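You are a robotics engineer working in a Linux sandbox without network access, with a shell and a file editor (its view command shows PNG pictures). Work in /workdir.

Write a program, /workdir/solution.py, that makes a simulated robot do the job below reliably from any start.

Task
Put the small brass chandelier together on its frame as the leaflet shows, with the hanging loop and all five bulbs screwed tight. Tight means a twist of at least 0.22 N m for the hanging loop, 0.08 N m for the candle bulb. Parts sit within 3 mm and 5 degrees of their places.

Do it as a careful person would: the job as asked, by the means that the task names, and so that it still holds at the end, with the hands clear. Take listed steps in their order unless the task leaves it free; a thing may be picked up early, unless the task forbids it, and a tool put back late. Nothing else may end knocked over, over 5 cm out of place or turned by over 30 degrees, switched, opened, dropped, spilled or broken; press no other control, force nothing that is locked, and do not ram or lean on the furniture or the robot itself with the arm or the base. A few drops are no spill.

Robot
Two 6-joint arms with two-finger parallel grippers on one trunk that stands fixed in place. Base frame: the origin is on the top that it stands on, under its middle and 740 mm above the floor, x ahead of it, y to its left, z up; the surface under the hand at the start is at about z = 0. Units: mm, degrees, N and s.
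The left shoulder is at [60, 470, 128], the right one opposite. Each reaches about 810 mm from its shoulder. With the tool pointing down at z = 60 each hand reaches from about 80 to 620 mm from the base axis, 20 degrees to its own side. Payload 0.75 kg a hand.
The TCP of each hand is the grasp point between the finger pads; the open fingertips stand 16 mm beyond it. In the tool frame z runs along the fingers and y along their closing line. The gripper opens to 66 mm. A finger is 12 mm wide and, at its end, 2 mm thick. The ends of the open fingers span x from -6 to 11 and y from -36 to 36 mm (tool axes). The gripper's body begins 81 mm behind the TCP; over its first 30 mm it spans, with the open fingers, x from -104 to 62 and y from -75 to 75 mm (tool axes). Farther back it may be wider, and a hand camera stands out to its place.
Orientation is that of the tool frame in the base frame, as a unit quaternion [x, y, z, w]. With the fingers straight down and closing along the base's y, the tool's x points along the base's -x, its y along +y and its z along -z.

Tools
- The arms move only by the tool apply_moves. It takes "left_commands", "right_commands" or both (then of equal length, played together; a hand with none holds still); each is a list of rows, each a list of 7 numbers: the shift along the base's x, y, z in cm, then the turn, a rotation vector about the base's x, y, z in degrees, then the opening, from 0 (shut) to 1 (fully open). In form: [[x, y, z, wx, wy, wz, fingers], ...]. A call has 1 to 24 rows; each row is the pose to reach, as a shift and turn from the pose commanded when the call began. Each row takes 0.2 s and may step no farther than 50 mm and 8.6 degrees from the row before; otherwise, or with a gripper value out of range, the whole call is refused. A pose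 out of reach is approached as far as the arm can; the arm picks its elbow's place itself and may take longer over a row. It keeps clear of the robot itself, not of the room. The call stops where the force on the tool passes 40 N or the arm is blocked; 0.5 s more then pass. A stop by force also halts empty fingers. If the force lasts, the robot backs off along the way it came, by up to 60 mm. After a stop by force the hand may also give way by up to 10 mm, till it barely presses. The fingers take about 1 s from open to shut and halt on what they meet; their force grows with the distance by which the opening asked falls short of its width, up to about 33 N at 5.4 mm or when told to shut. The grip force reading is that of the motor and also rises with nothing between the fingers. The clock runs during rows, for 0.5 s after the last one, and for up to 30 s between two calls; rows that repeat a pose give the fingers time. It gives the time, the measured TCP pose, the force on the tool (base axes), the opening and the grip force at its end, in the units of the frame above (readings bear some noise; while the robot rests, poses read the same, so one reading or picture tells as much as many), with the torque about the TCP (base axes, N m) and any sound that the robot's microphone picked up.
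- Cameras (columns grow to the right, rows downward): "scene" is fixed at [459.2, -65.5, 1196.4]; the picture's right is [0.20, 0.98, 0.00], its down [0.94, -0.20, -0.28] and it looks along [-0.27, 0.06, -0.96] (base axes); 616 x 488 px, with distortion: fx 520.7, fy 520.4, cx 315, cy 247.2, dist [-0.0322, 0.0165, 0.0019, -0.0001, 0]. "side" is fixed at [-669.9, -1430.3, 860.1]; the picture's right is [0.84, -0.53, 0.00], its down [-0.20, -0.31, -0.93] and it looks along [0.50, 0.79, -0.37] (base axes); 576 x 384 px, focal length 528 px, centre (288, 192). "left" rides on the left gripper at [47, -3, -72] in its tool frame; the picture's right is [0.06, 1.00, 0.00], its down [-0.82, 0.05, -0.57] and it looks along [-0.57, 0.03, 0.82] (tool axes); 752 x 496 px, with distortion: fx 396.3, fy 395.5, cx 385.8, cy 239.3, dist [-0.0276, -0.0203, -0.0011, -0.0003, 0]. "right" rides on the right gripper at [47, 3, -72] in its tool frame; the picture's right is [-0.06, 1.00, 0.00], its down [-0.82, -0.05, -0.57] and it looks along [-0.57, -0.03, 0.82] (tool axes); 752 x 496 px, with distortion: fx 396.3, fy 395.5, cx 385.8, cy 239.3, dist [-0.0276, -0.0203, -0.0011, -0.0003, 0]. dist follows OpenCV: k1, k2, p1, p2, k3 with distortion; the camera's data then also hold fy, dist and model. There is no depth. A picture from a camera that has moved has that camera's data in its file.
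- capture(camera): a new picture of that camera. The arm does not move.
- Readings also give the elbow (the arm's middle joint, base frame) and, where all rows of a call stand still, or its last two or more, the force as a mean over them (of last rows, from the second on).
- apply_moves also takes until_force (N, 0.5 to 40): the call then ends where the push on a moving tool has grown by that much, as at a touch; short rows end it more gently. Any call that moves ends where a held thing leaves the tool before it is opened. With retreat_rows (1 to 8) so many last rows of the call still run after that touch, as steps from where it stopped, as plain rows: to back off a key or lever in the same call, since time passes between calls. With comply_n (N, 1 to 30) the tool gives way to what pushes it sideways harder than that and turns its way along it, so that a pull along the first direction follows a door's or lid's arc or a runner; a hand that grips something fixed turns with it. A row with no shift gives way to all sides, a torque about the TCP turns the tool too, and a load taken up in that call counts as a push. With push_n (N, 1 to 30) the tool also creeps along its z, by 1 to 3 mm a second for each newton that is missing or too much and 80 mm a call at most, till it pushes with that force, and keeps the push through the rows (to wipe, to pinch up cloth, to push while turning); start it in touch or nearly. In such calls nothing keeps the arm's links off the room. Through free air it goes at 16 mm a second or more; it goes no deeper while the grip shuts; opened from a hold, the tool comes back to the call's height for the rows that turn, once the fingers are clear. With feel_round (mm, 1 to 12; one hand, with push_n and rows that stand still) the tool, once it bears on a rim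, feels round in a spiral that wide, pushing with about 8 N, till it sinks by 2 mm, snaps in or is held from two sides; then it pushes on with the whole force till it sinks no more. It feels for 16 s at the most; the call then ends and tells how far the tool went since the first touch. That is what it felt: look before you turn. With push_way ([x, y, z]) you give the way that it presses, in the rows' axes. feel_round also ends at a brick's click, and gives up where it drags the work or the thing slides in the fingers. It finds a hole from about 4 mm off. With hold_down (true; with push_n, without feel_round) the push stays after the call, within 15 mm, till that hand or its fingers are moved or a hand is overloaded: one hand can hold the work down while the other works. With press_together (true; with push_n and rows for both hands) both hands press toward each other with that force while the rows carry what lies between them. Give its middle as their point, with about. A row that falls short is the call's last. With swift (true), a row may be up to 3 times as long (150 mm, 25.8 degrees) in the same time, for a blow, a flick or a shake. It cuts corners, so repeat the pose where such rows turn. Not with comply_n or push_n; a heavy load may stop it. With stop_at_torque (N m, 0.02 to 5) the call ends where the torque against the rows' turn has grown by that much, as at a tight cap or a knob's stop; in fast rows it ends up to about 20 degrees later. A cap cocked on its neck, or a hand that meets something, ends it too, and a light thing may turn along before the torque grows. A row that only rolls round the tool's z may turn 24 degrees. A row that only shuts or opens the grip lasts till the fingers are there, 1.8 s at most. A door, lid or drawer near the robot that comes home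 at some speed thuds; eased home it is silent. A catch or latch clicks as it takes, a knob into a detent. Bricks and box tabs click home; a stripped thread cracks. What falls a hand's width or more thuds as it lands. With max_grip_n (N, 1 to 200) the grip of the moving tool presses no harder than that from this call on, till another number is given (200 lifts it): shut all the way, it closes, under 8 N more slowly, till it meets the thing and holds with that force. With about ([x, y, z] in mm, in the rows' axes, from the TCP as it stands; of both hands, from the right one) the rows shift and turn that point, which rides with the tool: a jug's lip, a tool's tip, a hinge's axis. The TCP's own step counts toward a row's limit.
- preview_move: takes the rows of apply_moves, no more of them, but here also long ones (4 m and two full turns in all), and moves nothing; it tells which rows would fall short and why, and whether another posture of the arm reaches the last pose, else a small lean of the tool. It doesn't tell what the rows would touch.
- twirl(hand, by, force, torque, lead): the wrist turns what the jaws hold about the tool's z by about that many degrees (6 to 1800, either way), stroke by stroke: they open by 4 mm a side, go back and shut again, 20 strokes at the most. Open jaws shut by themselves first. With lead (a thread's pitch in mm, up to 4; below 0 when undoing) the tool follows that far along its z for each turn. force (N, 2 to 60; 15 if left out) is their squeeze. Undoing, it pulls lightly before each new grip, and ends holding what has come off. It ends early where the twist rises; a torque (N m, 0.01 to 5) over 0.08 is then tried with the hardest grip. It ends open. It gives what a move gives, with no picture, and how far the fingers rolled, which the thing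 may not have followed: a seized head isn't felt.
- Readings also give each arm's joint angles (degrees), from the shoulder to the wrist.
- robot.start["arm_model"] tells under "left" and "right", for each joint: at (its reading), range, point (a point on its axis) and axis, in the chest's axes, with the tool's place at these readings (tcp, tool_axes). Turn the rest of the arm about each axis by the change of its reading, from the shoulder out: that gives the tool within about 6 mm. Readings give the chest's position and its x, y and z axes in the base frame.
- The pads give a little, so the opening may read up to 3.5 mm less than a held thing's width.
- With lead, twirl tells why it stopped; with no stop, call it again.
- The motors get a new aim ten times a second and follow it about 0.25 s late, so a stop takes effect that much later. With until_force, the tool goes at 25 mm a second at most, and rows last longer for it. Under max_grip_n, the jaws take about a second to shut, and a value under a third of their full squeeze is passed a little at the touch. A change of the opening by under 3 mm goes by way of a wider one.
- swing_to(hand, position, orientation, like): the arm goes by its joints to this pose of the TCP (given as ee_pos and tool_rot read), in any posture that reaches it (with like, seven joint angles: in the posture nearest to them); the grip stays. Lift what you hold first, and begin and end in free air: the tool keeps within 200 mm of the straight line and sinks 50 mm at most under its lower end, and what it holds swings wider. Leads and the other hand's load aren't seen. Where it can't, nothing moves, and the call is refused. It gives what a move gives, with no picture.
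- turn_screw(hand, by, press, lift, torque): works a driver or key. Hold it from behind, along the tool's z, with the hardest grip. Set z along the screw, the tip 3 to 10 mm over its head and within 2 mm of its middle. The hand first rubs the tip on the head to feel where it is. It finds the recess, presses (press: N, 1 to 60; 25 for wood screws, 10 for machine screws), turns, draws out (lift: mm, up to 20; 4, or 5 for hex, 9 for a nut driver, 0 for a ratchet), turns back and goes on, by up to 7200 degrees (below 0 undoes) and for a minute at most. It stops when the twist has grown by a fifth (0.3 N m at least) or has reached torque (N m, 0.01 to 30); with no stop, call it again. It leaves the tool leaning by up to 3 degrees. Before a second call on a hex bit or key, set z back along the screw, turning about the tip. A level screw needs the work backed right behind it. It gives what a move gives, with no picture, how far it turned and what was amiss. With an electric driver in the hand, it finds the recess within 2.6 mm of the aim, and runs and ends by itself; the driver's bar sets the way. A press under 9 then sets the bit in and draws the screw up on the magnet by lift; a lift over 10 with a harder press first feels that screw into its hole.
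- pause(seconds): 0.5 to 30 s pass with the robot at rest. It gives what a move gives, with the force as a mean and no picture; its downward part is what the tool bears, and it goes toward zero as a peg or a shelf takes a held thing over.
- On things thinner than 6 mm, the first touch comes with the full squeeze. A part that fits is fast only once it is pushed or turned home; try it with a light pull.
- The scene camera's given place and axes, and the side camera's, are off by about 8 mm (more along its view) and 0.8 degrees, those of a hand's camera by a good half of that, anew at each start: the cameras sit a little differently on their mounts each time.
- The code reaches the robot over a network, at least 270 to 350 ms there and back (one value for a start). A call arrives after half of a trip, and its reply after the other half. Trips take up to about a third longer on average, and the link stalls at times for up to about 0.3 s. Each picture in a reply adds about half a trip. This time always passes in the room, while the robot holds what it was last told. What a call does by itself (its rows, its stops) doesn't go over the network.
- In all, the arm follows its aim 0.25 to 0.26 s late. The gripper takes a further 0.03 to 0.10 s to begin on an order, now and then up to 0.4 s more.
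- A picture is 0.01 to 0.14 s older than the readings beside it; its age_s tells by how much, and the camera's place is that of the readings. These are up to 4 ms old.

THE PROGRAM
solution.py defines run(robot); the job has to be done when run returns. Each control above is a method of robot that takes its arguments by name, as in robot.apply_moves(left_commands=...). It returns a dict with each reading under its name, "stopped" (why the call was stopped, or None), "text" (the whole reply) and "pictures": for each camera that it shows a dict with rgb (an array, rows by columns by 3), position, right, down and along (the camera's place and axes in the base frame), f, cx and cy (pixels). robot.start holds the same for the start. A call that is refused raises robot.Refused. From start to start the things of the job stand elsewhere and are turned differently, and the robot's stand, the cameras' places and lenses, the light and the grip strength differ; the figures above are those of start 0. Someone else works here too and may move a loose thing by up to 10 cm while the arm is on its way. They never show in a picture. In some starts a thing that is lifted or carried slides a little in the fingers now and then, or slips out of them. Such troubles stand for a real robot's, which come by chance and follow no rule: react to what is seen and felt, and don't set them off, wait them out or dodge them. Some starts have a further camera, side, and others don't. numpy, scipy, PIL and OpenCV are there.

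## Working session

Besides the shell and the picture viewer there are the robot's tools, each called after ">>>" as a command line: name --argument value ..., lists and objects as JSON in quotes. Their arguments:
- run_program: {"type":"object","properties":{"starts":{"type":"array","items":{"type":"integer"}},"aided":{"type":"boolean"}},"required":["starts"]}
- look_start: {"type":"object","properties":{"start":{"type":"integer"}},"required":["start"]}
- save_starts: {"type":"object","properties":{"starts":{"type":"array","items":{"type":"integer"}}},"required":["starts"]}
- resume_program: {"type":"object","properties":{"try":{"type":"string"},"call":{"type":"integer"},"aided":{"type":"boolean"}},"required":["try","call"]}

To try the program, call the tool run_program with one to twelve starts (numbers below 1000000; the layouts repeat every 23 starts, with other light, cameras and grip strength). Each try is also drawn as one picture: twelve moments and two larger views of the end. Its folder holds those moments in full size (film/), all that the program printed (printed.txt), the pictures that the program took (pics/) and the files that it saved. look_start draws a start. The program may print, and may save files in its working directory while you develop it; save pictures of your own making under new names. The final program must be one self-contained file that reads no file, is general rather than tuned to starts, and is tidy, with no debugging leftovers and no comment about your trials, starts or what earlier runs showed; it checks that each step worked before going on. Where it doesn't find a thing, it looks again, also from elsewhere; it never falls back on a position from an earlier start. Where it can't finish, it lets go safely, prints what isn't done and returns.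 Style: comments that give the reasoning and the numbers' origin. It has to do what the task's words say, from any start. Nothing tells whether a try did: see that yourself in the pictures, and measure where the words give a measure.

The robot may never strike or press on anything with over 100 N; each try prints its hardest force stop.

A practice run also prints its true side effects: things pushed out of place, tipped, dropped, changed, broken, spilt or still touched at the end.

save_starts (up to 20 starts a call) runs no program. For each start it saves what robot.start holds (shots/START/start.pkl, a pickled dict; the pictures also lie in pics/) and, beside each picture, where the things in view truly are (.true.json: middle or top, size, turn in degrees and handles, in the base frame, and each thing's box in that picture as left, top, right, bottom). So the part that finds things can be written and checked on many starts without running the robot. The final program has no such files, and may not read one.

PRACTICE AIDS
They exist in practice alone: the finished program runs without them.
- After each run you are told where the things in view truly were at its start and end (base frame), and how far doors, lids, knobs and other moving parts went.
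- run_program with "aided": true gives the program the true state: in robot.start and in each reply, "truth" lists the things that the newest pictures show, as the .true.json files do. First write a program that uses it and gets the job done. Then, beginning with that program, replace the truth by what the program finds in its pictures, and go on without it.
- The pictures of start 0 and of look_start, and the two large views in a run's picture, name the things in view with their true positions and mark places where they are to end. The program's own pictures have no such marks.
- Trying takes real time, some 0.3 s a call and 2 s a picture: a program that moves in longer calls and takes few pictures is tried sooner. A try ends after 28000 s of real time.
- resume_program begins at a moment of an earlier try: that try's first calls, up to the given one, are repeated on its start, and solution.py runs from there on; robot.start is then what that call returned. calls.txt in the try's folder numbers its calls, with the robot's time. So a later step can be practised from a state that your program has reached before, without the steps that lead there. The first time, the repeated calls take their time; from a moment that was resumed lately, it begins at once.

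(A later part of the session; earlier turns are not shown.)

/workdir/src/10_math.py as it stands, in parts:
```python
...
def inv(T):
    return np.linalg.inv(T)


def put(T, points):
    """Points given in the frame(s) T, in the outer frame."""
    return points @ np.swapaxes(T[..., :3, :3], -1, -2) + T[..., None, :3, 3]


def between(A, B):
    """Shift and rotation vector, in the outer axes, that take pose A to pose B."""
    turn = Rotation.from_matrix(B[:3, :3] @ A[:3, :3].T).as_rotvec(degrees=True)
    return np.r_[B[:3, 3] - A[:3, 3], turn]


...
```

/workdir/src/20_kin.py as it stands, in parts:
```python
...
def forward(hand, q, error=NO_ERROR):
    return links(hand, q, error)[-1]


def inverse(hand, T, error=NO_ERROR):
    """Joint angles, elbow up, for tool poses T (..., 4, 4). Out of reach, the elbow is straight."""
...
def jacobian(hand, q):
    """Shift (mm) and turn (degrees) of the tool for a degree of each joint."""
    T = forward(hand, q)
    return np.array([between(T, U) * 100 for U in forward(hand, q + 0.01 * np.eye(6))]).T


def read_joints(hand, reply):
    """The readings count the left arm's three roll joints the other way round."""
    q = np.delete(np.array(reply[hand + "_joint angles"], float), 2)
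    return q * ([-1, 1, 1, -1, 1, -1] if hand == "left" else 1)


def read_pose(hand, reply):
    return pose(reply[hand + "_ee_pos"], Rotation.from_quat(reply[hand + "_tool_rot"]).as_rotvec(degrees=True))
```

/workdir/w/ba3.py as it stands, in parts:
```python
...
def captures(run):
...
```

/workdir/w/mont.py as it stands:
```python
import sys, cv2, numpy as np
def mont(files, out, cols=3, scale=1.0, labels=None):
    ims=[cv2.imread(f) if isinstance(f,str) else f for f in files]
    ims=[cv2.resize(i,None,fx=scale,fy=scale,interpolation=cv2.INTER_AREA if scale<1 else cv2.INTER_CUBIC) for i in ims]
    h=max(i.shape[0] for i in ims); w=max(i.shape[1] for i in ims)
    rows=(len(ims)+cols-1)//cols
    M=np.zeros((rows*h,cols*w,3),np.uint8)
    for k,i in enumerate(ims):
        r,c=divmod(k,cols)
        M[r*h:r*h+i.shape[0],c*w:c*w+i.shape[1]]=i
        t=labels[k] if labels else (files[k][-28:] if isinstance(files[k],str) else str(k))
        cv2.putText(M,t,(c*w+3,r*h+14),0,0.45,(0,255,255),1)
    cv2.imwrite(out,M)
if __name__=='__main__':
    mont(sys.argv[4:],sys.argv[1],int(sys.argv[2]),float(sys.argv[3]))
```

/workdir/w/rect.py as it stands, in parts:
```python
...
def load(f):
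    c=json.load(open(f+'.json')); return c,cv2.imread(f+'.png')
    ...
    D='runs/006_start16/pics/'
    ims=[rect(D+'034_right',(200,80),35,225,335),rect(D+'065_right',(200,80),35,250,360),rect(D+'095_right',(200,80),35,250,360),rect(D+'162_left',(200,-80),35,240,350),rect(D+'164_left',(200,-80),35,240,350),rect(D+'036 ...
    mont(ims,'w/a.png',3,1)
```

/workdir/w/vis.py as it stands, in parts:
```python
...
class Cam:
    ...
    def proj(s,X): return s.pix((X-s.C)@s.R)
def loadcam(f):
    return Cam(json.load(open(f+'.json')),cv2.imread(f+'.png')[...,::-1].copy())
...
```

```bash
cd /workdir; cat > w/x1a.py <<'E'
import pickle
exec(open('src/10_math.py').read()+open('src/20_kin.py').read())
np.set_printoptions(precision=2,suppress=True,linewidth=220)
L=pickle.load(open('runs/009_start14/log.pkl','rb'))
for h in ('left',):
  q0=None
  for e in L:
    r=e['r']; q=inverse(h,read_pose(h,r)); 
    if e['tag']=='go': q0=e['qa'][h]
    J=jacobian(h,q); F=np.array(r[h+'_wrist_force']); M=np.array(r[h+'_moment'])
    tau=J[:3].T@F*180/np.pi/1000+J[3:].T@M
    print(e['tag'][:3],(e['qa'][h]-q0)[0].round(2),'lag',e['qa'][h]-q,'tau',tau,F)
E
python3 w/x1a.py
```

```text
go 0.0 lag [-0.22 -0.42  0.47  1.06 -0.89 -0.53] tau [ 0.06 -0.36 -1.19 -0.03 -0.54 -0.04] [ 1.7 -1.8  2.2]
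pau 0.0 lag [-0.18 -0.43  0.47  0.97 -0.91 -0.64] tau [-0.04  0.15 -0.56 -0.07 -0.39 -0.03] [ 1.4 -1.8  0.6]
pau 0.0 lag [-0.2  -0.38  0.43  0.98 -0.92 -0.65] tau [ 0.12 -0.13 -0.7   0.03 -0.35 -0.01] [ 1.4 -1.1  1.2]
tri 0.25 lag [-0.26 -0.12  0.11  1.26 -0.58 -0.83] tau [-0.25 -0.05 -0.16 -0.12 -0.19 -0.01] [-0.3 -0.8 -0.1]
tri 0.5 lag [-0.54  0.14 -0.09  1.57 -0.36 -1.28] tau [0.01 0.01 0.22 0.03 0.08 0.01] [-0.4  0.5 -0.5]
tri 0.75 lag [-0.71  0.39 -0.35  1.77 -0.38 -1.5 ] tau [-0.23  0.28  0.69 -0.12  0.25 -0.02] [-1.3  0.4 -1.5]
tri 1.0 lag [-0.49  0.63 -0.48  1.36 -0.39 -1.37] tau [ 0.1   0.18  1.02  0.    0.48 -0.01] [-1.5  2.1 -1.8]
tri 1.25 lag [-0.54  0.7  -0.65  1.19 -0.23 -0.9 ] tau [ 0.02  0.11  0.76 -0.03  0.37 -0.01] [-1.3  1.5 -1.3]
tri 1.5 lag [-0.37  0.46 -0.51  1.34 -0.33 -0.92] tau [ 0.09  0.46  0.8  -0.    0.24 -0.03] [-0.5  0.8 -1.9]
tri 1.25 lag [-0.59  0.17 -0.13  1.08 -0.79 -0.99] tau [-0.28  0.05  0.75 -0.07  0.4   0.05] [-2.   1.1 -1.2]
tri 1.0 lag [-0.76 -0.04  0.06  0.91 -0.69 -1.11] tau [ 0.06 -0.16 -0.15  0.06  0.03  0.03] [0.1 0.2 0.6]
tri 0.75 lag [-0.58 -0.3   0.31  0.75 -0.71 -1.06] tau [ 0.36  0.21 -0.51  0.23 -0.33  0.06] [ 2.4 -0.9  0.6]
tri 0.5 lag [-0.64 -0.52  0.52  1.31 -0.85 -1.33] tau [-0.32 -0.18 -0.9  -0.11 -0.49  0.03] [ 0.9 -2.2  1.4]
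tri 0.25 lag [-0.89 -0.43  0.26  1.38 -0.51 -1.49] tau [ 0.17  0.03 -0.78  0.08 -0.45 -0.01] [ 2.  -1.6  1.1]
tri 0.0 lag [-0.88 -0.51  0.42  0.97 -0.57 -1.33] tau [ 0.31 -0.04 -0.97  0.14 -0.62 -0.  ] [ 2.6 -1.6  1.2]
tri -0.25 lag [-0.57 -0.51  0.53  1.12 -0.92 -1.23] tau [ 0.07  0.14 -0.3   0.02 -0.19 -0.03] [ 1.  -1.   0.4]
tri -0.5 lag [-0.8  -0.3   0.2   1.09 -0.56 -1.62] tau [-0.09  0.39 -0.61  0.01 -0.46  0.02] [ 1.9 -2.6  0.5]
tri -0.75 lag [-0.91 -0.56  0.44  1.25 -0.81 -1.58] tau [-0.33 -0.08 -0.58 -0.15 -0.34  0.  ] [ 0.3 -1.8  0.8]
tri -1.0 lag [-0.86 -0.44  0.4   1.12 -0.6  -1.51] tau [ 0.11  0.06 -0.79  0.04 -0.5  -0.02] [ 1.9 -1.9  1. ]
tri -1.25 lag [-0.98 -0.64  0.68  1.29 -0.95 -1.47] tau [-0.03  0.34 -0.75  0.02 -0.69  0.02] [ 2.2 -2.8  0.2]
tri -1.5 lag [-0.83 -0.72  0.73  1.16 -1.13 -1.19] tau [ 0.3   0.14 -0.76  0.1  -0.49 -0.01] [ 2.5 -1.6  0.9]
tri -1.25 lag [-0.5  -0.44  0.47  1.29 -0.93 -0.99] tau [-0.32  0.13 -0.4  -0.16 -0.25  0.  ] [ 0.4 -1.9  0.5]
tri -1.0 lag [-0.51 -0.07  0.15  1.5  -0.59 -1.1 ] tau [0.09 0.4  0.51 0.04 0.09 0.  ] [ 0.1  0.3 -1.4]
tri -0.75 lag [-0.65  0.13 -0.08  1.75 -0.31 -1.4 ] tau [-0.34  0.01 -0.09 -0.17 -0.09 -0.01] [-0.5 -0.9  0. ]
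tri -0.5 lag [-0.81  0.28 -0.13  1.62 -0.79 -1.23] tau [-0.05  0.45  1.06 -0.03  0.41 -0.  ] [-1.2  1.2 -2.2]
tri -0.25 lag [-0.48  0.26  0.02  1.27 -0.79 -1.01] tau [ 0.15  0.72  1.49  0.05  0.57 -0.02] [-1.1  1.9 -3.1]
tri 0.0 lag [-0.42  0.47 -0.21  1.49 -0.48 -1.06] tau [-0.1  -0.03  0.5  -0.05  0.36  0.  ] [-1.3  1.1 -0.5]
ste 3.0 lag [-0.69  0.48 -0.45  1.58 -0.11 -1.33] tau [-0.18  0.35  0.79 -0.15  0.25 -0.04] [-1.3  0.5 -1.8]
pau 3.0 lag [-0.78  0.39 -0.29  1.58 -0.34 -1.53] tau [-0.09 -0.09  0.65 -0.06  0.41 -0.02] [-1.9  1.4 -0.8]
ste 0.0 lag [-0.99 -0.71  0.61  1.46 -1.06 -1.78] tau [-0.03 -0.02 -0.65  0.03 -0.36  0.03] [ 1.3 -1.5  1. ]
pau 0.0 lag [-0.92 -0.54  0.34  1.45 -0.83 -1.56] tau [-0.18 -0.15 -0.85 -0.05 -0.4   0.03] [ 1.1 -1.9  1.5]
ste 3.0 lag [-0.72  0.43 -0.3   1.6  -0.48 -1.48] tau [ 0.04  0.32  0.91 -0.    0.37 -0.01] [-1.2  1.3 -1.8]
pau 3.0 lag [-0.76  0.3  -0.15  1.54 -0.63 -1.51] tau [-0.55  0.32  1.06 -0.34  0.49 -0.02] [-2.7  0.5 -1.9]
ste 0.0 lag [-0.67 -0.62  0.45  0.83 -0.76 -1.04] tau [-0.1  -0.04 -1.13 -0.05 -0.65  0.01] [ 2.1 -2.7  1.6]
pau 0.0 lag [-0.61 -0.27  0.12  0.99 -0.57 -1.06] tau [ 0.15  0.15 -0.56  0.08 -0.35  0.01] [ 1.8 -1.4  0.7]
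ste -1.0 lag [-0.51 -0.52  0.62  1.06 -1.06 -1.09] tau [-0.24 -0.16 -1.08 -0.09 -0.57  0.01] [ 1.3 -2.6  1.7]
pau -1.0 lag [-0.63 -0.49  0.57  1.44 -1.07 -1.41] tau [ 0.29  0.16 -0.66  0.14 -0.49 -0.  ] [ 2.3 -1.5  0.6]
ste 1.0 lag [-0.44  0.74 -0.53  1.58 -0.43 -0.85] tau [ 0.05  0.15  0.73 -0.01  0.35 -0.02] [-1.1  1.4 -1.3]
pau 1.0 lag [-0.38  0.77 -0.44  1.41 -0.5  -0.85] tau [-0.18  0.4   1.14 -0.14  0.46 -0.04] [-1.9  1.2 -2.3]
ste -0.5 lag [-0.55 -0.39  0.44  0.82 -1.08 -0.72] tau [ 0.   -0.2  -0.97  0.06 -0.5   0.02] [ 1.5 -1.8  1.6]
pau -0.5 lag [-0.55 -0.36  0.38  0.82 -1.05 -0.72] tau [-0.02  0.02 -0.97  0.04 -0.59  0.03] [ 2.  -2.4  1.3]
ste 0.5 lag [-0.34  0.62 -0.6   1.34 -0.23 -0.76] tau [-0.22  0.27  0.99 -0.13  0.49 -0.01] [-1.9  1.2 -1.7]
pau 0.5 lag [-0.33  0.57 -0.51  1.25 -0.33 -0.84] tau [-0.09  0.29  0.66 -0.1   0.25 -0.03] [-0.9  0.6 -1.4]
go 0.0 lag [-0.76  0.17  0.74  0.97 -0.59 -0.97] tau [-0.01 -0.01 -0.62  0.01 -0.48  0.02] [ 1.3 -1.5  0.4]
pau 0.0 lag [-0.7   0.06  0.79  0.85 -0.83 -0.9 ] tau [-0.05 -0.2  -0.93 -0.06 -0.54  0.02] [ 1.2 -1.7  1.2]
pau 0.0 lag [-0.66  0.12  0.65  0.84 -0.76 -0.86] tau [ 0.2  -0.08 -0.44  0.13 -0.28 -0.02] [ 1.3 -0.3  0.5]
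tri 0.25 lag [-0.85  0.41  0.36  1.18 -0.49 -1.11] tau [ 0.08 -0.14 -0.52  0.12 -0.33  0.01] [ 1.  -0.6  0.6]
tri 0.5 lag [-0.64  0.65  0.13  1.06 -0.57 -0.81] tau [-0.05 -0.05  0.36 -0.06  0.11  0.02] [-0.8  0.8 -0.8]
tri 0.75 lag [-0.92  0.88 -0.09  1.25 -0.54 -1.18] tau [ 0.07  0.02  0.47  0.07  0.13 -0.02] [-0.6  1.  -1.1]
tri 1.0 lag [-0.72  0.71 -0.24  1.03 -0.57 -1.03] tau [-0.14  0.33  1.08 -0.16  0.28  0.  ] [-1.5  0.8 -2.6]
tri 1.25 lag [-0.56  0.82 -0.14  1.03 -0.52 -0.84] tau [-0.1  -0.05  0.49 -0.1   0.2   0.02] [-1.3  0.9 -0.9]
tri 1.5 lag [-0.81  1.   -0.32  1.16 -0.36 -1.24] tau [0.13 0.3  0.82 0.07 0.21 0.  ] [-0.2  1.2 -2. ]
tri 1.25 lag [-0.97  0.68 -0.01  0.89 -0.61 -1.24] tau [0.04 0.09 0.8  0.03 0.24 0.02] [-1.   1.5 -1.8]
tri 1.0 lag [-0.85  0.43  0.26  0.58 -0.88 -1.12] tau [0.13 0.11 0.44 0.15 0.28 0.03] [-0.1  1.2 -0.5]
tri 0.75 lag [-1.11  0.13  0.61  0.85 -1.19 -1.43] tau [ 0.16  0.17 -0.11  0.2  -0.22  0.01] [ 1.3 -0.4 -0.4]
tri 0.5 lag [-0.86  0.14  0.62  0.63 -0.9  -1.08] tau [ 0.08 -0.24 -1.16  0.13 -0.47  0.03] [ 1.9 -1.5  2.2]
tri 0.25 lag [-0.95 -0.08  0.84  0.76 -1.21 -1.1 ] tau [ 0.29  0.1  -0.82  0.3  -0.58  0.01] [ 2.9 -1.4  0.7]
tri 0.0 lag [-0.82  0.34  0.42  0.56 -0.89 -0.98] tau [-0.11 -0.11 -0.72 -0.08 -0.25  0.03] [ 0.7 -1.4  1.5]
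tri -0.25 lag [-0.82  0.01  0.7   0.72 -1.24 -0.93] tau [-0.18  0.03 -0.52 -0.1  -0.27  0.01] [ 0.4 -1.8  0.8]
tri -0.5 lag [-0.68  0.35  0.49  0.6  -1.01 -0.7 ] tau [ 0.11  0.07 -0.55  0.12 -0.29  0.01] [ 1.6 -1.1  0.8]
tri -0.75 lag [-0.86  0.1   0.59  0.81 -1.01 -0.95] tau [ 0.06 -0.05 -0.7   0.06 -0.26 -0.02] [ 1.2 -1.2  1.4]
tri -1.0 lag [-0.86 -0.03  0.77  0.6  -1.24 -0.79] tau [ 0.13 -0.2  -0.65  0.06 -0.16 -0.02] [ 1.  -0.4  1.6]
tri -1.25 lag [-0.95  0.37  0.43  0.95 -0.98 -1.02] tau [-0.11 -0.11 -0.9  -0.06 -0.39  0.01] [ 0.9 -2.   1.6]
tri -1.5 lag [-0.9   0.13  0.7   0.63 -1.24 -0.81] tau [-0.09 -0.26 -0.97 -0.11 -0.33 -0.01] [ 0.6 -1.6  2.1]
tri -1.25 lag [-0.81  0.54  0.34  1.03 -1.   -0.89] tau [-0.06 -0.03 -0.14 -0.03  0.02  0.03] [ 0.  -0.2  0.5]
tri -1.0 lag [-0.54  0.69  0.18  0.91 -0.8  -0.56] tau [-0.02  0.06  0.57 -0.04  0.22 -0.  ] [-0.9  1.  -1.1]
tri -0.75 lag [-0.87  0.98 -0.1   1.11 -0.52 -0.89] tau [ 0.06 -0.06  0.31  0.03  0.14 -0.04] [-0.6  0.9 -0.5]
tri -0.5 lag [-0.62  0.88 -0.23  0.96 -0.51 -0.69] tau [-0.02 -0.02  0.61 -0.05  0.26 -0.04] [-1.3  1.2 -1.1]
tri -0.25 lag [-0.52  1.02 -0.41  0.92 -0.37 -0.56] tau [-0.17  0.1   0.83 -0.18  0.32 -0.01] [-1.8  1.  -1.6]
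tri 0.0 lag [-0.46  0.56  0.06  0.9  -0.8  -0.56] tau [ 0.01  0.15  0.73 -0.06  0.26 -0.04] [-1.   1.  -1.5]
ste 3.0 lag [-1.07  0.91 -0.18  1.42 -0.64 -1.34] tau [0.08 0.04 0.8  0.03 0.36 0.  ] [-1.2  1.8 -1.4]
pau 3.0 lag [-1.11  0.72  0.    1.21 -0.72 -1.36] tau [ 0.01  0.14  0.58 -0.    0.12  0.01] [-0.6  0.8 -1.5]
ste 0.0 lag [-1.2  -0.    0.74  0.73 -1.34 -1.49] tau [ 0.09 -0.05 -1.01  0.11 -0.5   0.04] [ 2.2 -1.7  1.6]
pau 0.0 lag [-1.06  0.1   0.77  0.81 -1.42 -1.36] tau [ 0.28 -0.17 -0.94  0.24 -0.36 -0.04] [ 2.1 -0.8  1.9]
ste 3.0 lag [-0.8   0.85 -0.23  1.25 -0.47 -1.3 ] tau [ 0.04  0.3   1.04  0.01  0.3  -0.01] [-1.1  1.3 -2.4]
pau 3.0 lag [-0.92  0.83 -0.16  1.26 -0.52 -1.43] tau [-0.1   0.05  0.45 -0.08  0.11  0.03] [-0.9  0.5 -1.1]
ste 0.0 lag [-0.95  0.03  0.64  0.73 -1.12 -1.13] tau [ 0.2  -0.09 -0.69  0.24 -0.29  0.03] [ 1.8 -0.6  1.3]
pau 0.0 lag [-0.87  0.07  0.58  0.72 -1.09 -1.06] tau [ 0.16  0.17 -0.5   0.2  -0.36  0.02] [ 2.  -1.2  0.4]
ste -1.0 lag [-0.99 -0.16  0.84  0.71 -1.29 -1.2 ] tau [-0.15  0.17 -0.47 -0.01 -0.3   0.06] [ 0.9 -1.9  0.5]
pau -1.0 lag [-0.97 -0.15  0.81  0.7  -1.27 -1.18] tau [ 0.13 -0.2  -0.64  0.13 -0.12  0.  ] [ 1.  -0.3  1.7]
ste 1.0 lag [-0.65  0.95 -0.31  0.95 -0.63 -0.74] tau [-0.02  0.21  0.91  0.01  0.32  0.03] [-1.1  1.3 -1.9]
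pau 1.0 lag [-0.68  0.98 -0.28  0.92 -0.59 -0.87] tau [-0.08  0.09  0.78 -0.13  0.31 -0.02] [-1.5  1.1 -1.5]
ste -0.5 lag [-1.34  0.02  0.59  0.98 -1.04 -1.41] tau [ 0.18 -0.07 -0.86  0.23 -0.39  0.03] [ 2.1 -1.1  1.5]
pau -0.5 lag [-1.13  0.19  0.48  0.84 -0.89 -1.19] tau [ 0.16  0.09 -0.6   0.17 -0.34  0.01] [ 1.9 -1.2  0.8]
ste 0.5 lag [-0.57  0.82 -0.29  0.99 -0.72 -0.72] tau [ 0.06  0.34  0.99  0.01  0.23 -0.02] [-0.7  1.1 -2.5]
pau 0.5 lag [-0.53  0.69 -0.17  0.88 -0.77 -0.68] tau [-0.08  0.28  0.7  -0.15  0.06 -0.02] [-0.7  0.2 -2.1]
```

```bash
cd /workdir; cat > w/x1a.py <<'E'
import pickle
exec(open('src/10_math.py').read()+open('src/20_kin.py').read())
np.set_printoptions(precision=2,suppress=True,linewidth=220)
L=pickle.load(open('runs/009_start14/log.pkl','rb'))
for h in ('right',):
  q0=None
  for e in L[:43]:
    r=e['r']; T=read_pose(h,r); q=read_joints(h,r)
    if e['tag']=='go': q0=e['qa'][h]
    print(e['tag'][:3],(e['qa'][h]-q0)[0].round(2),'lag',e['qa'][h]-q,'cart',between(T,forward(h,e['qa'][h])).round(1),'fk',between(T,forward(h,q)).round(1))
E
python3 w/x1a.py
```

```text
go 0.0 lag [ 0.64 -1.03  0.52 -1.69 -1.29  1.4 ] cart [-1.1 -0.1  8.2  0.6 -1.8 -0.6] fk [-0.  -0.2  0.1 -0.2 -0.  -0. ]
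pau 0.0 lag [ 0.64 -0.93  0.12 -1.69 -0.69  1.4 ] cart [-1.2  0.   8.6  0.6 -1.6 -0.5] fk [ 0.1  0.1 -0.3  0.1  0.   0. ]
pau 0.0 lag [ 0.64 -0.83  0.02 -1.69 -0.69  1.4 ] cart [-1.1  0.1  8.4  0.5 -1.5 -0.6] fk [-0.1 -0.1 -0.3 -0.1  0.1 -0. ]
tri 0.25 lag [ 0.69 -0.58 -0.23 -1.44 -0.44  1.35] cart [-1.4  1.2  7.6  0.4 -1.3 -0.4] fk [ 0.1 -0.2 -0.2 -0.2  0.   0.1]
tri 0.5 lag [ 0.54 -0.33 -0.48 -1.19 -0.19  1.2 ] cart [-0.9  1.6  6.4  0.3 -1.  -0.4] fk [-0.3  0.1 -0.5 -0.2  0.   0.1]
tri 0.75 lag [ 0.69 -0.08 -0.63 -1.24 -0.34  1.15] cart [-0.6  3.6  6.   0.4 -1.  -0.2] fk [-0.1  0.3 -0.   0.   0.   0.1]
tri 1.0 lag [ 0.74  0.17 -0.48 -1.49 -0.59  1.5 ] cart [ 0.8  3.6  2.8  0.2 -1.  -0.5] fk [ 0.4 -0.3 -0.4 -0.1 -0.   0. ]
tri 1.25 lag [ 0.79  0.42 -0.73 -1.44 -0.34  1.45] cart [ 0.6  4.4  1.7  0.1 -0.8 -0.4] fk [ 0.3 -0.4 -0.6 -0.   0.   0.1]
tri 1.5 lag [ 0.64  0.47 -0.58 -1.19 -0.59  1.2 ] cart [ 1.3  4.4  1.   0.1 -0.7 -0.4] fk [ 0.3 -0.2 -0.3 -0.1  0.   0. ]
tri 1.25 lag [ 0.49  0.12 -0.23 -1.54 -0.54  1.25] cart [ 1.5  1.7  1.4 -0.1 -1.  -0.5] fk [-0.1 -0.  -0.3 -0.1  0.   0.2]
tri 1.0 lag [ 0.44 -0.13  0.02 -1.69 -0.69  1.2 ] cart [ 2.2  0.5  2.2  0.  -1.2 -0.6] fk [ 0.5  0.  -0.2  0.   0.   0. ]
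tri 0.75 lag [ 0.59 -0.38  0.27 -1.94 -0.94  1.55] cart [ 0.9  0.5  3.3  0.1 -1.3 -0.7] fk [ 0.1  0.1  0.  -0.1  0.1  0.1]
tri 0.5 lag [ 0.64 -0.63  0.12 -1.99 -0.79  1.7 ] cart [ 0.1  0.2  5.8  0.1 -1.5 -0.8] fk [ 0.1  0.1 -0.6 -0.2  0.   0.1]
tri 0.25 lag [ 0.59 -0.78  0.27 -1.64 -0.94  1.35] cart [-0.7 -0.1  7.4  0.5 -1.5 -0.5] fk [-0.1 -0.3  0.4 -0.   0.   0.1]
tri 0.0 lag [ 0.74 -1.03  0.42 -1.99 -1.09  1.7 ] cart [-0.8 -0.2  8.6  0.6 -1.8 -0.7] fk [ 0.5 -0.1  0.2 -0.1 -0.  -0. ]
tri -0.25 lag [ 0.49 -1.08  0.57 -1.84 -1.24  1.65] cart [-0.3 -1.2  7.9  0.7 -1.6 -0.9] fk [-0.3  0.1 -0.2 -0.   0.1  0. ]
tri -0.5 lag [ 0.44 -0.93  0.42 -1.79 -0.99  1.4 ] cart [-0.1 -1.4  7.2  0.4 -1.6 -0.7] fk [-0.3  0.  -0.1 -0.1  0.1  0.1]
tri -0.75 lag [ 0.79 -1.18  0.67 -2.14 -1.14  1.75] cart [-1.6 -0.8  8.2  0.5 -1.9 -0.7] fk [ 0.4 -0.1  0.1 -0.   0.   0. ]
tri -1.0 lag [ 0.54 -1.13  0.52 -1.59 -0.99  1.2 ] cart [-1.2 -1.   8.   0.5 -1.7 -0.4] fk [ 0.3  0.  -0.4 -0.1  0.   0.1]
tri -1.25 lag [ 0.59 -1.18  0.47 -1.94 -0.84  1.55] cart [-1.5 -1.4  8.1  0.4 -1.7 -0.7] fk [-0.1  0.4 -0.8 -0.   0.   0. ]
tri -1.5 lag [ 0.44 -1.23  0.62 -1.99 -1.09  1.5 ] cart [-0.8 -2.5  8.5  0.5 -1.9 -0.8] fk [-0.5  0.1 -0.3 -0.  -0.   0. ]
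tri -1.25 lag [ 0.69 -0.88  0.37 -1.74 -0.94  1.65] cart [-2.   0.1  7.3  0.6 -1.5 -0.6] fk [-0.5 -0.1  0.1 -0.  -0.   0.1]
tri -1.0 lag [ 0.74 -0.63  0.12 -1.59 -0.89  1.5 ] cart [-1.   1.5  6.6  0.6 -1.4 -0.6] fk [ 0.4 -0.2 -0.1  0.  -0.  -0.1]
tri -0.75 lag [ 0.79 -0.38 -0.13 -1.44 -0.64  1.55] cart [-1.3  2.6  5.7  0.5 -1.2 -0.4] fk [ 0.3 -0.1 -0.1 -0.  -0.1  0.1]
tri -0.5 lag [ 0.74 -0.13  0.02 -1.39 -0.89  1.3 ] cart [-0.7  3.   2.6  0.2 -1.1 -0.4] fk [-0.1 -0.3 -0.4 -0.1  0.  -0. ]
tri -0.25 lag [ 0.89  0.12 -0.23 -1.84 -0.64  1.85] cart [-0.3  3.9  1.9  0.  -0.9 -0.5] fk [-0.1  0.2 -0.1 -0.1  0.   0.1]
tri 0.0 lag [ 0.64  0.37 -0.38 -1.39 -0.49  1.5 ] cart [ 0.6  3.5  0.2  0.  -0.6 -0.5] fk [-0.3 -0.1 -0.4 -0.   0.   0.1]
ste 3.0 lag [ 0.34  0.27 -0.28 -1.19 -0.59  1.  ] cart [ 1.9  2.2  0.4  0.  -0.8 -0.5] fk [-0.4  0.2 -0.3 -0.  -0.   0.1]
pau 3.0 lag [ 0.44  0.27 -0.18 -1.39 -0.69  1.  ] cart [ 1.8  2.2  0.2 -0.1 -0.9 -0.5] fk [-0.3 -0.   0.1  0.   0.1 -0. ]
ste 0.0 lag [ 0.54 -1.03  0.42 -1.69 -1.09  1.1 ] cart [-0.9 -0.8  8.2  0.5 -1.8 -0.3] fk [-0.3 -0.1 -0.2 -0.1  0.1  0.1]
pau 0.0 lag [ 0.54 -1.03  0.42 -1.69 -1.09  1.1 ] cart [-0.9 -0.7  7.9  0.5 -1.9 -0.5] fk [-0.3 -0.  -0.5 -0.1 -0.  -0.1]
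ste 3.0 lag [ 0.64  0.57 -0.68 -1.39 -0.39  1.5 ] cart [ 1.2  4.2  0.4  0.  -0.7 -0.6] fk [-0.2 -0.1 -0.  -0.  -0.   0.1]
pau 3.0 lag [ 0.64  0.47 -0.58 -1.39 -0.39  1.4 ] cart [ 1.1  3.8  0.3 -0.1 -0.6 -0.6] fk [ 0.1 -0.1 -0.3 -0.1  0.1 -0. ]
ste 0.0 lag [ 0.54 -0.93  0.42 -1.79 -1.09  1.1 ] cart [-0.3 -0.6  7.2  0.4 -1.8 -0.4] fk [-0.1  0.1 -0.3 -0.   0.1  0. ]
pau 0.0 lag [ 0.54 -0.83  0.42 -1.79 -1.09  1.1 ] cart [-0.2 -0.4  7.2  0.4 -1.8 -0.4] fk [-0.2  0.1  0.6  0.   0.   0. ]
ste -1.0 lag [ 0.44 -0.93  0.52 -1.79 -1.19  1.5 ] cart [-0.1 -1.   6.9  0.5 -1.6 -0.8] fk [-0.4  0.2 -0.2 -0.1  0.1 -0. ]
pau -1.0 lag [ 0.54 -0.93  0.42 -1.79 -1.09  1.5 ] cart [ 0.  -0.9  7.   0.5 -1.6 -0.8] fk [ 0.3 -0.2 -0.6 -0.1  0.1 -0.1]
ste 1.0 lag [ 0.74  0.47 -0.48 -1.59 -0.59  1.7 ] cart [ 1.5  4.1  0.5  0.  -0.8 -0.7] fk [ 0.4 -0.2 -0.  -0.  -0.  -0. ]
pau 1.0 lag [ 0.64  0.47 -0.48 -1.59 -0.69  1.7 ] cart [ 1.4  3.9  0.6 -0.1 -0.8 -0.8] fk [-0.6 -0.1 -0.1 -0.2 -0.   0. ]
ste -0.5 lag [ 0.64 -0.93  0.12 -2.09 -0.79  1.4 ] cart [-0.4 -1.1  9.   0.3 -1.9 -0.5] fk [-0.  -0.4 -0.1 -0.1  0.   0. ]
pau -0.5 lag [ 0.64 -0.93  0.02 -1.79 -0.59  1.4 ] cart [-0.9 -0.8  8.8  0.3 -1.7 -0.5] fk [ 0.3 -0.5 -0.6 -0.2 -0.   0.1]
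ste 0.5 lag [ 0.64  0.17 -0.48 -1.49 -0.49  1.7 ] cart [ 0.5  2.8  3.2  0.2 -0.8 -0.8] fk [-0.3 -0.3  0.1 -0.1  0.   0. ]
pau 0.5 lag [ 0.64  0.07 -0.38 -1.49 -0.49  1.7 ] cart [ 0.5  2.7  3.   0.2 -0.8 -0.7] fk [ 0.  -0.  -0.2 -0.1  0.   0.1]
```

```bash
cd /workdir; ls runs/007_start9/pics | grep png | tail -20 | tr '\n' ' '; python3 w/mont.py w/a.png 3 0.85 runs/006_start16/pics/{124,128,131,133}_*.png runs/006_start16/pics/{162,095}_*.png runs/006_start16/pics/{114,122,150}_*.png
```

```text
188_right.png 191_right.png 193_right.png 195_right.png 197_right.png 200_right.png 202_right.png 204_right.png 206_right.png 208_right.png 211_right.png 216_right.png 219_right.png 221_right.png 223_right.png 225_right.png 227_right.png 229_right.png 231_right.png 233_scene.png 
```

View /workdir/w/a.png

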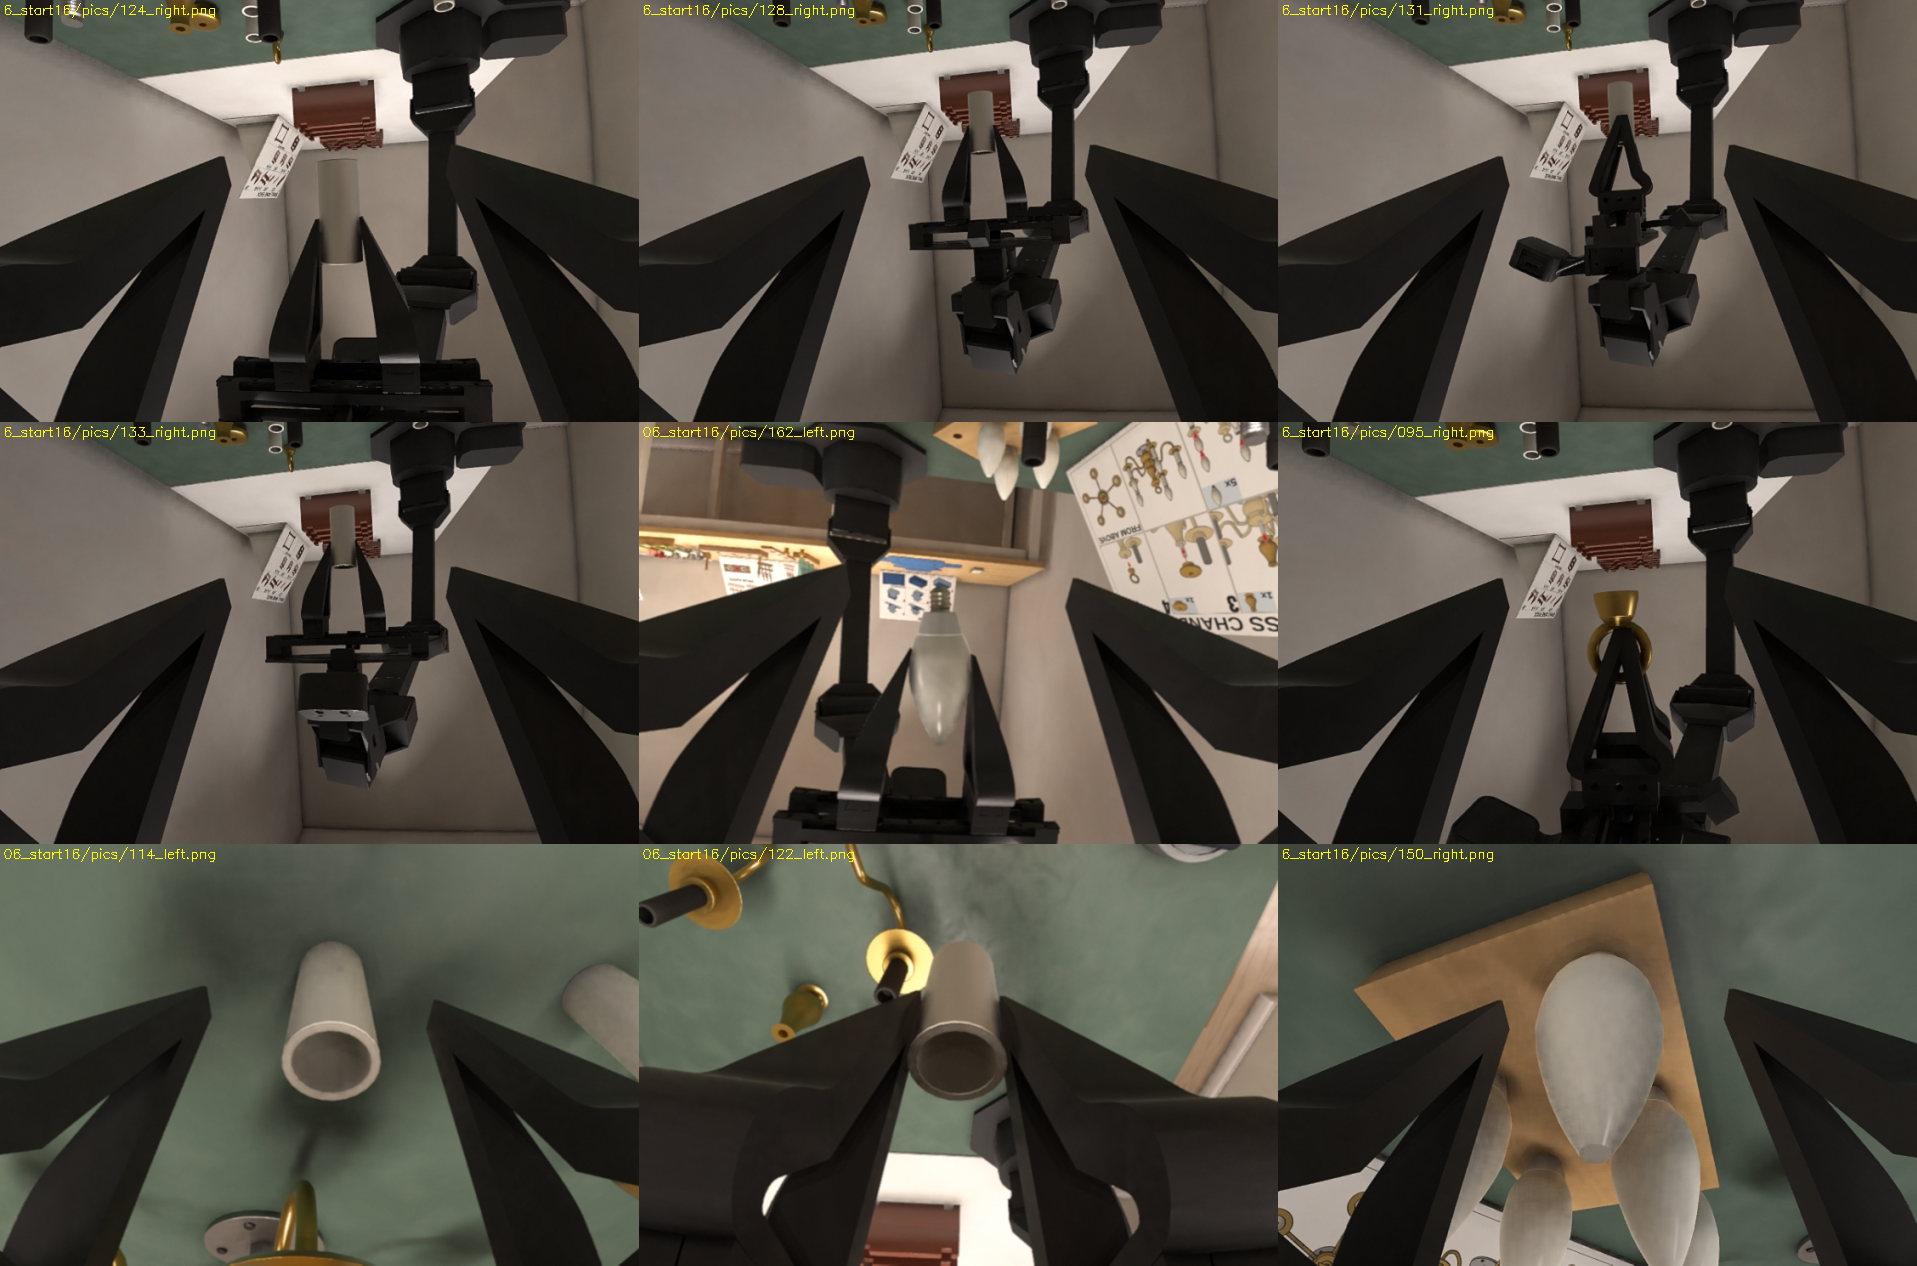

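```bash
cd /workdir; cat > w/gr.py <<'E'
import pickle,sys,json; sys.path.insert(0,'w')
from ba3 import captures
from vis import loadcam
from mont import mont
exec(open('src/10_math.py').read()+open('src/20_kin.py').read())
np.set_printoptions(precision=1,suppress=True,linewidth=220)
C={f:s for f,s,_ in captures('006_start16')}
ims=[]
# orthographic re-projection on the tool's mid plane, with a 10 mm grid
for f,plane in(('124_right','yz'),('131_right','xz'),('133_right','yz'),('095_right','xz')):
    c=loadcam(f'runs/006_start16/pics/{f}'); s=C[f]; T=read_pose('left',s); print(f,s['left_grip_width'],put(inv(T),c.C[None]))
    k=2.6; a,z=np.meshgrid(np.arange(-130,130,1/k),np.arange(-260,60,1/k))
    P=np.stack([0*a,a,z],-1) if plane=='yz' else np.stack([a,0*a,z],-1)
    u=c.proj(put(T,P)).astype(np.float32); im=cv2.remap((255*(c.rgb[...,::-1]/255)**.45).astype(np.uint8),u[...,0],u[...,1],1)
    for v in range(-120,130,20): cv2.line(im,(int((v+130)*k),0),(int((v+130)*k),2000),(0,255,0) if v else (0,0,255),1); cv2.putText(im,str(v),(int((v+130)*k),830),0,.4,(0,255,255))
    for v in range(-240,60,20): cv2.line(im,(0,int((v+260)*k)),(2000,int((v+260)*k)),(0,255,0) if v else (0,0,255),1); cv2.putText(im,str(v),(0,int((v+260)*k)),0,.4,(0,255,255))
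    ims.append(im)
cv2.imwrite('w/a.png',np.hstack(ims[:3]))
E
python3 w/gr.py
```

```text
124_right 23.1 [[195.7  18.8  19. ]]
131_right 23.1 [[  27.9 -324.8  -70.1]]
133_right 23.1 [[-326.9  -29.   -67.1]]
095_right 5.8 [[  19.1 -195.3   17. ]]
```

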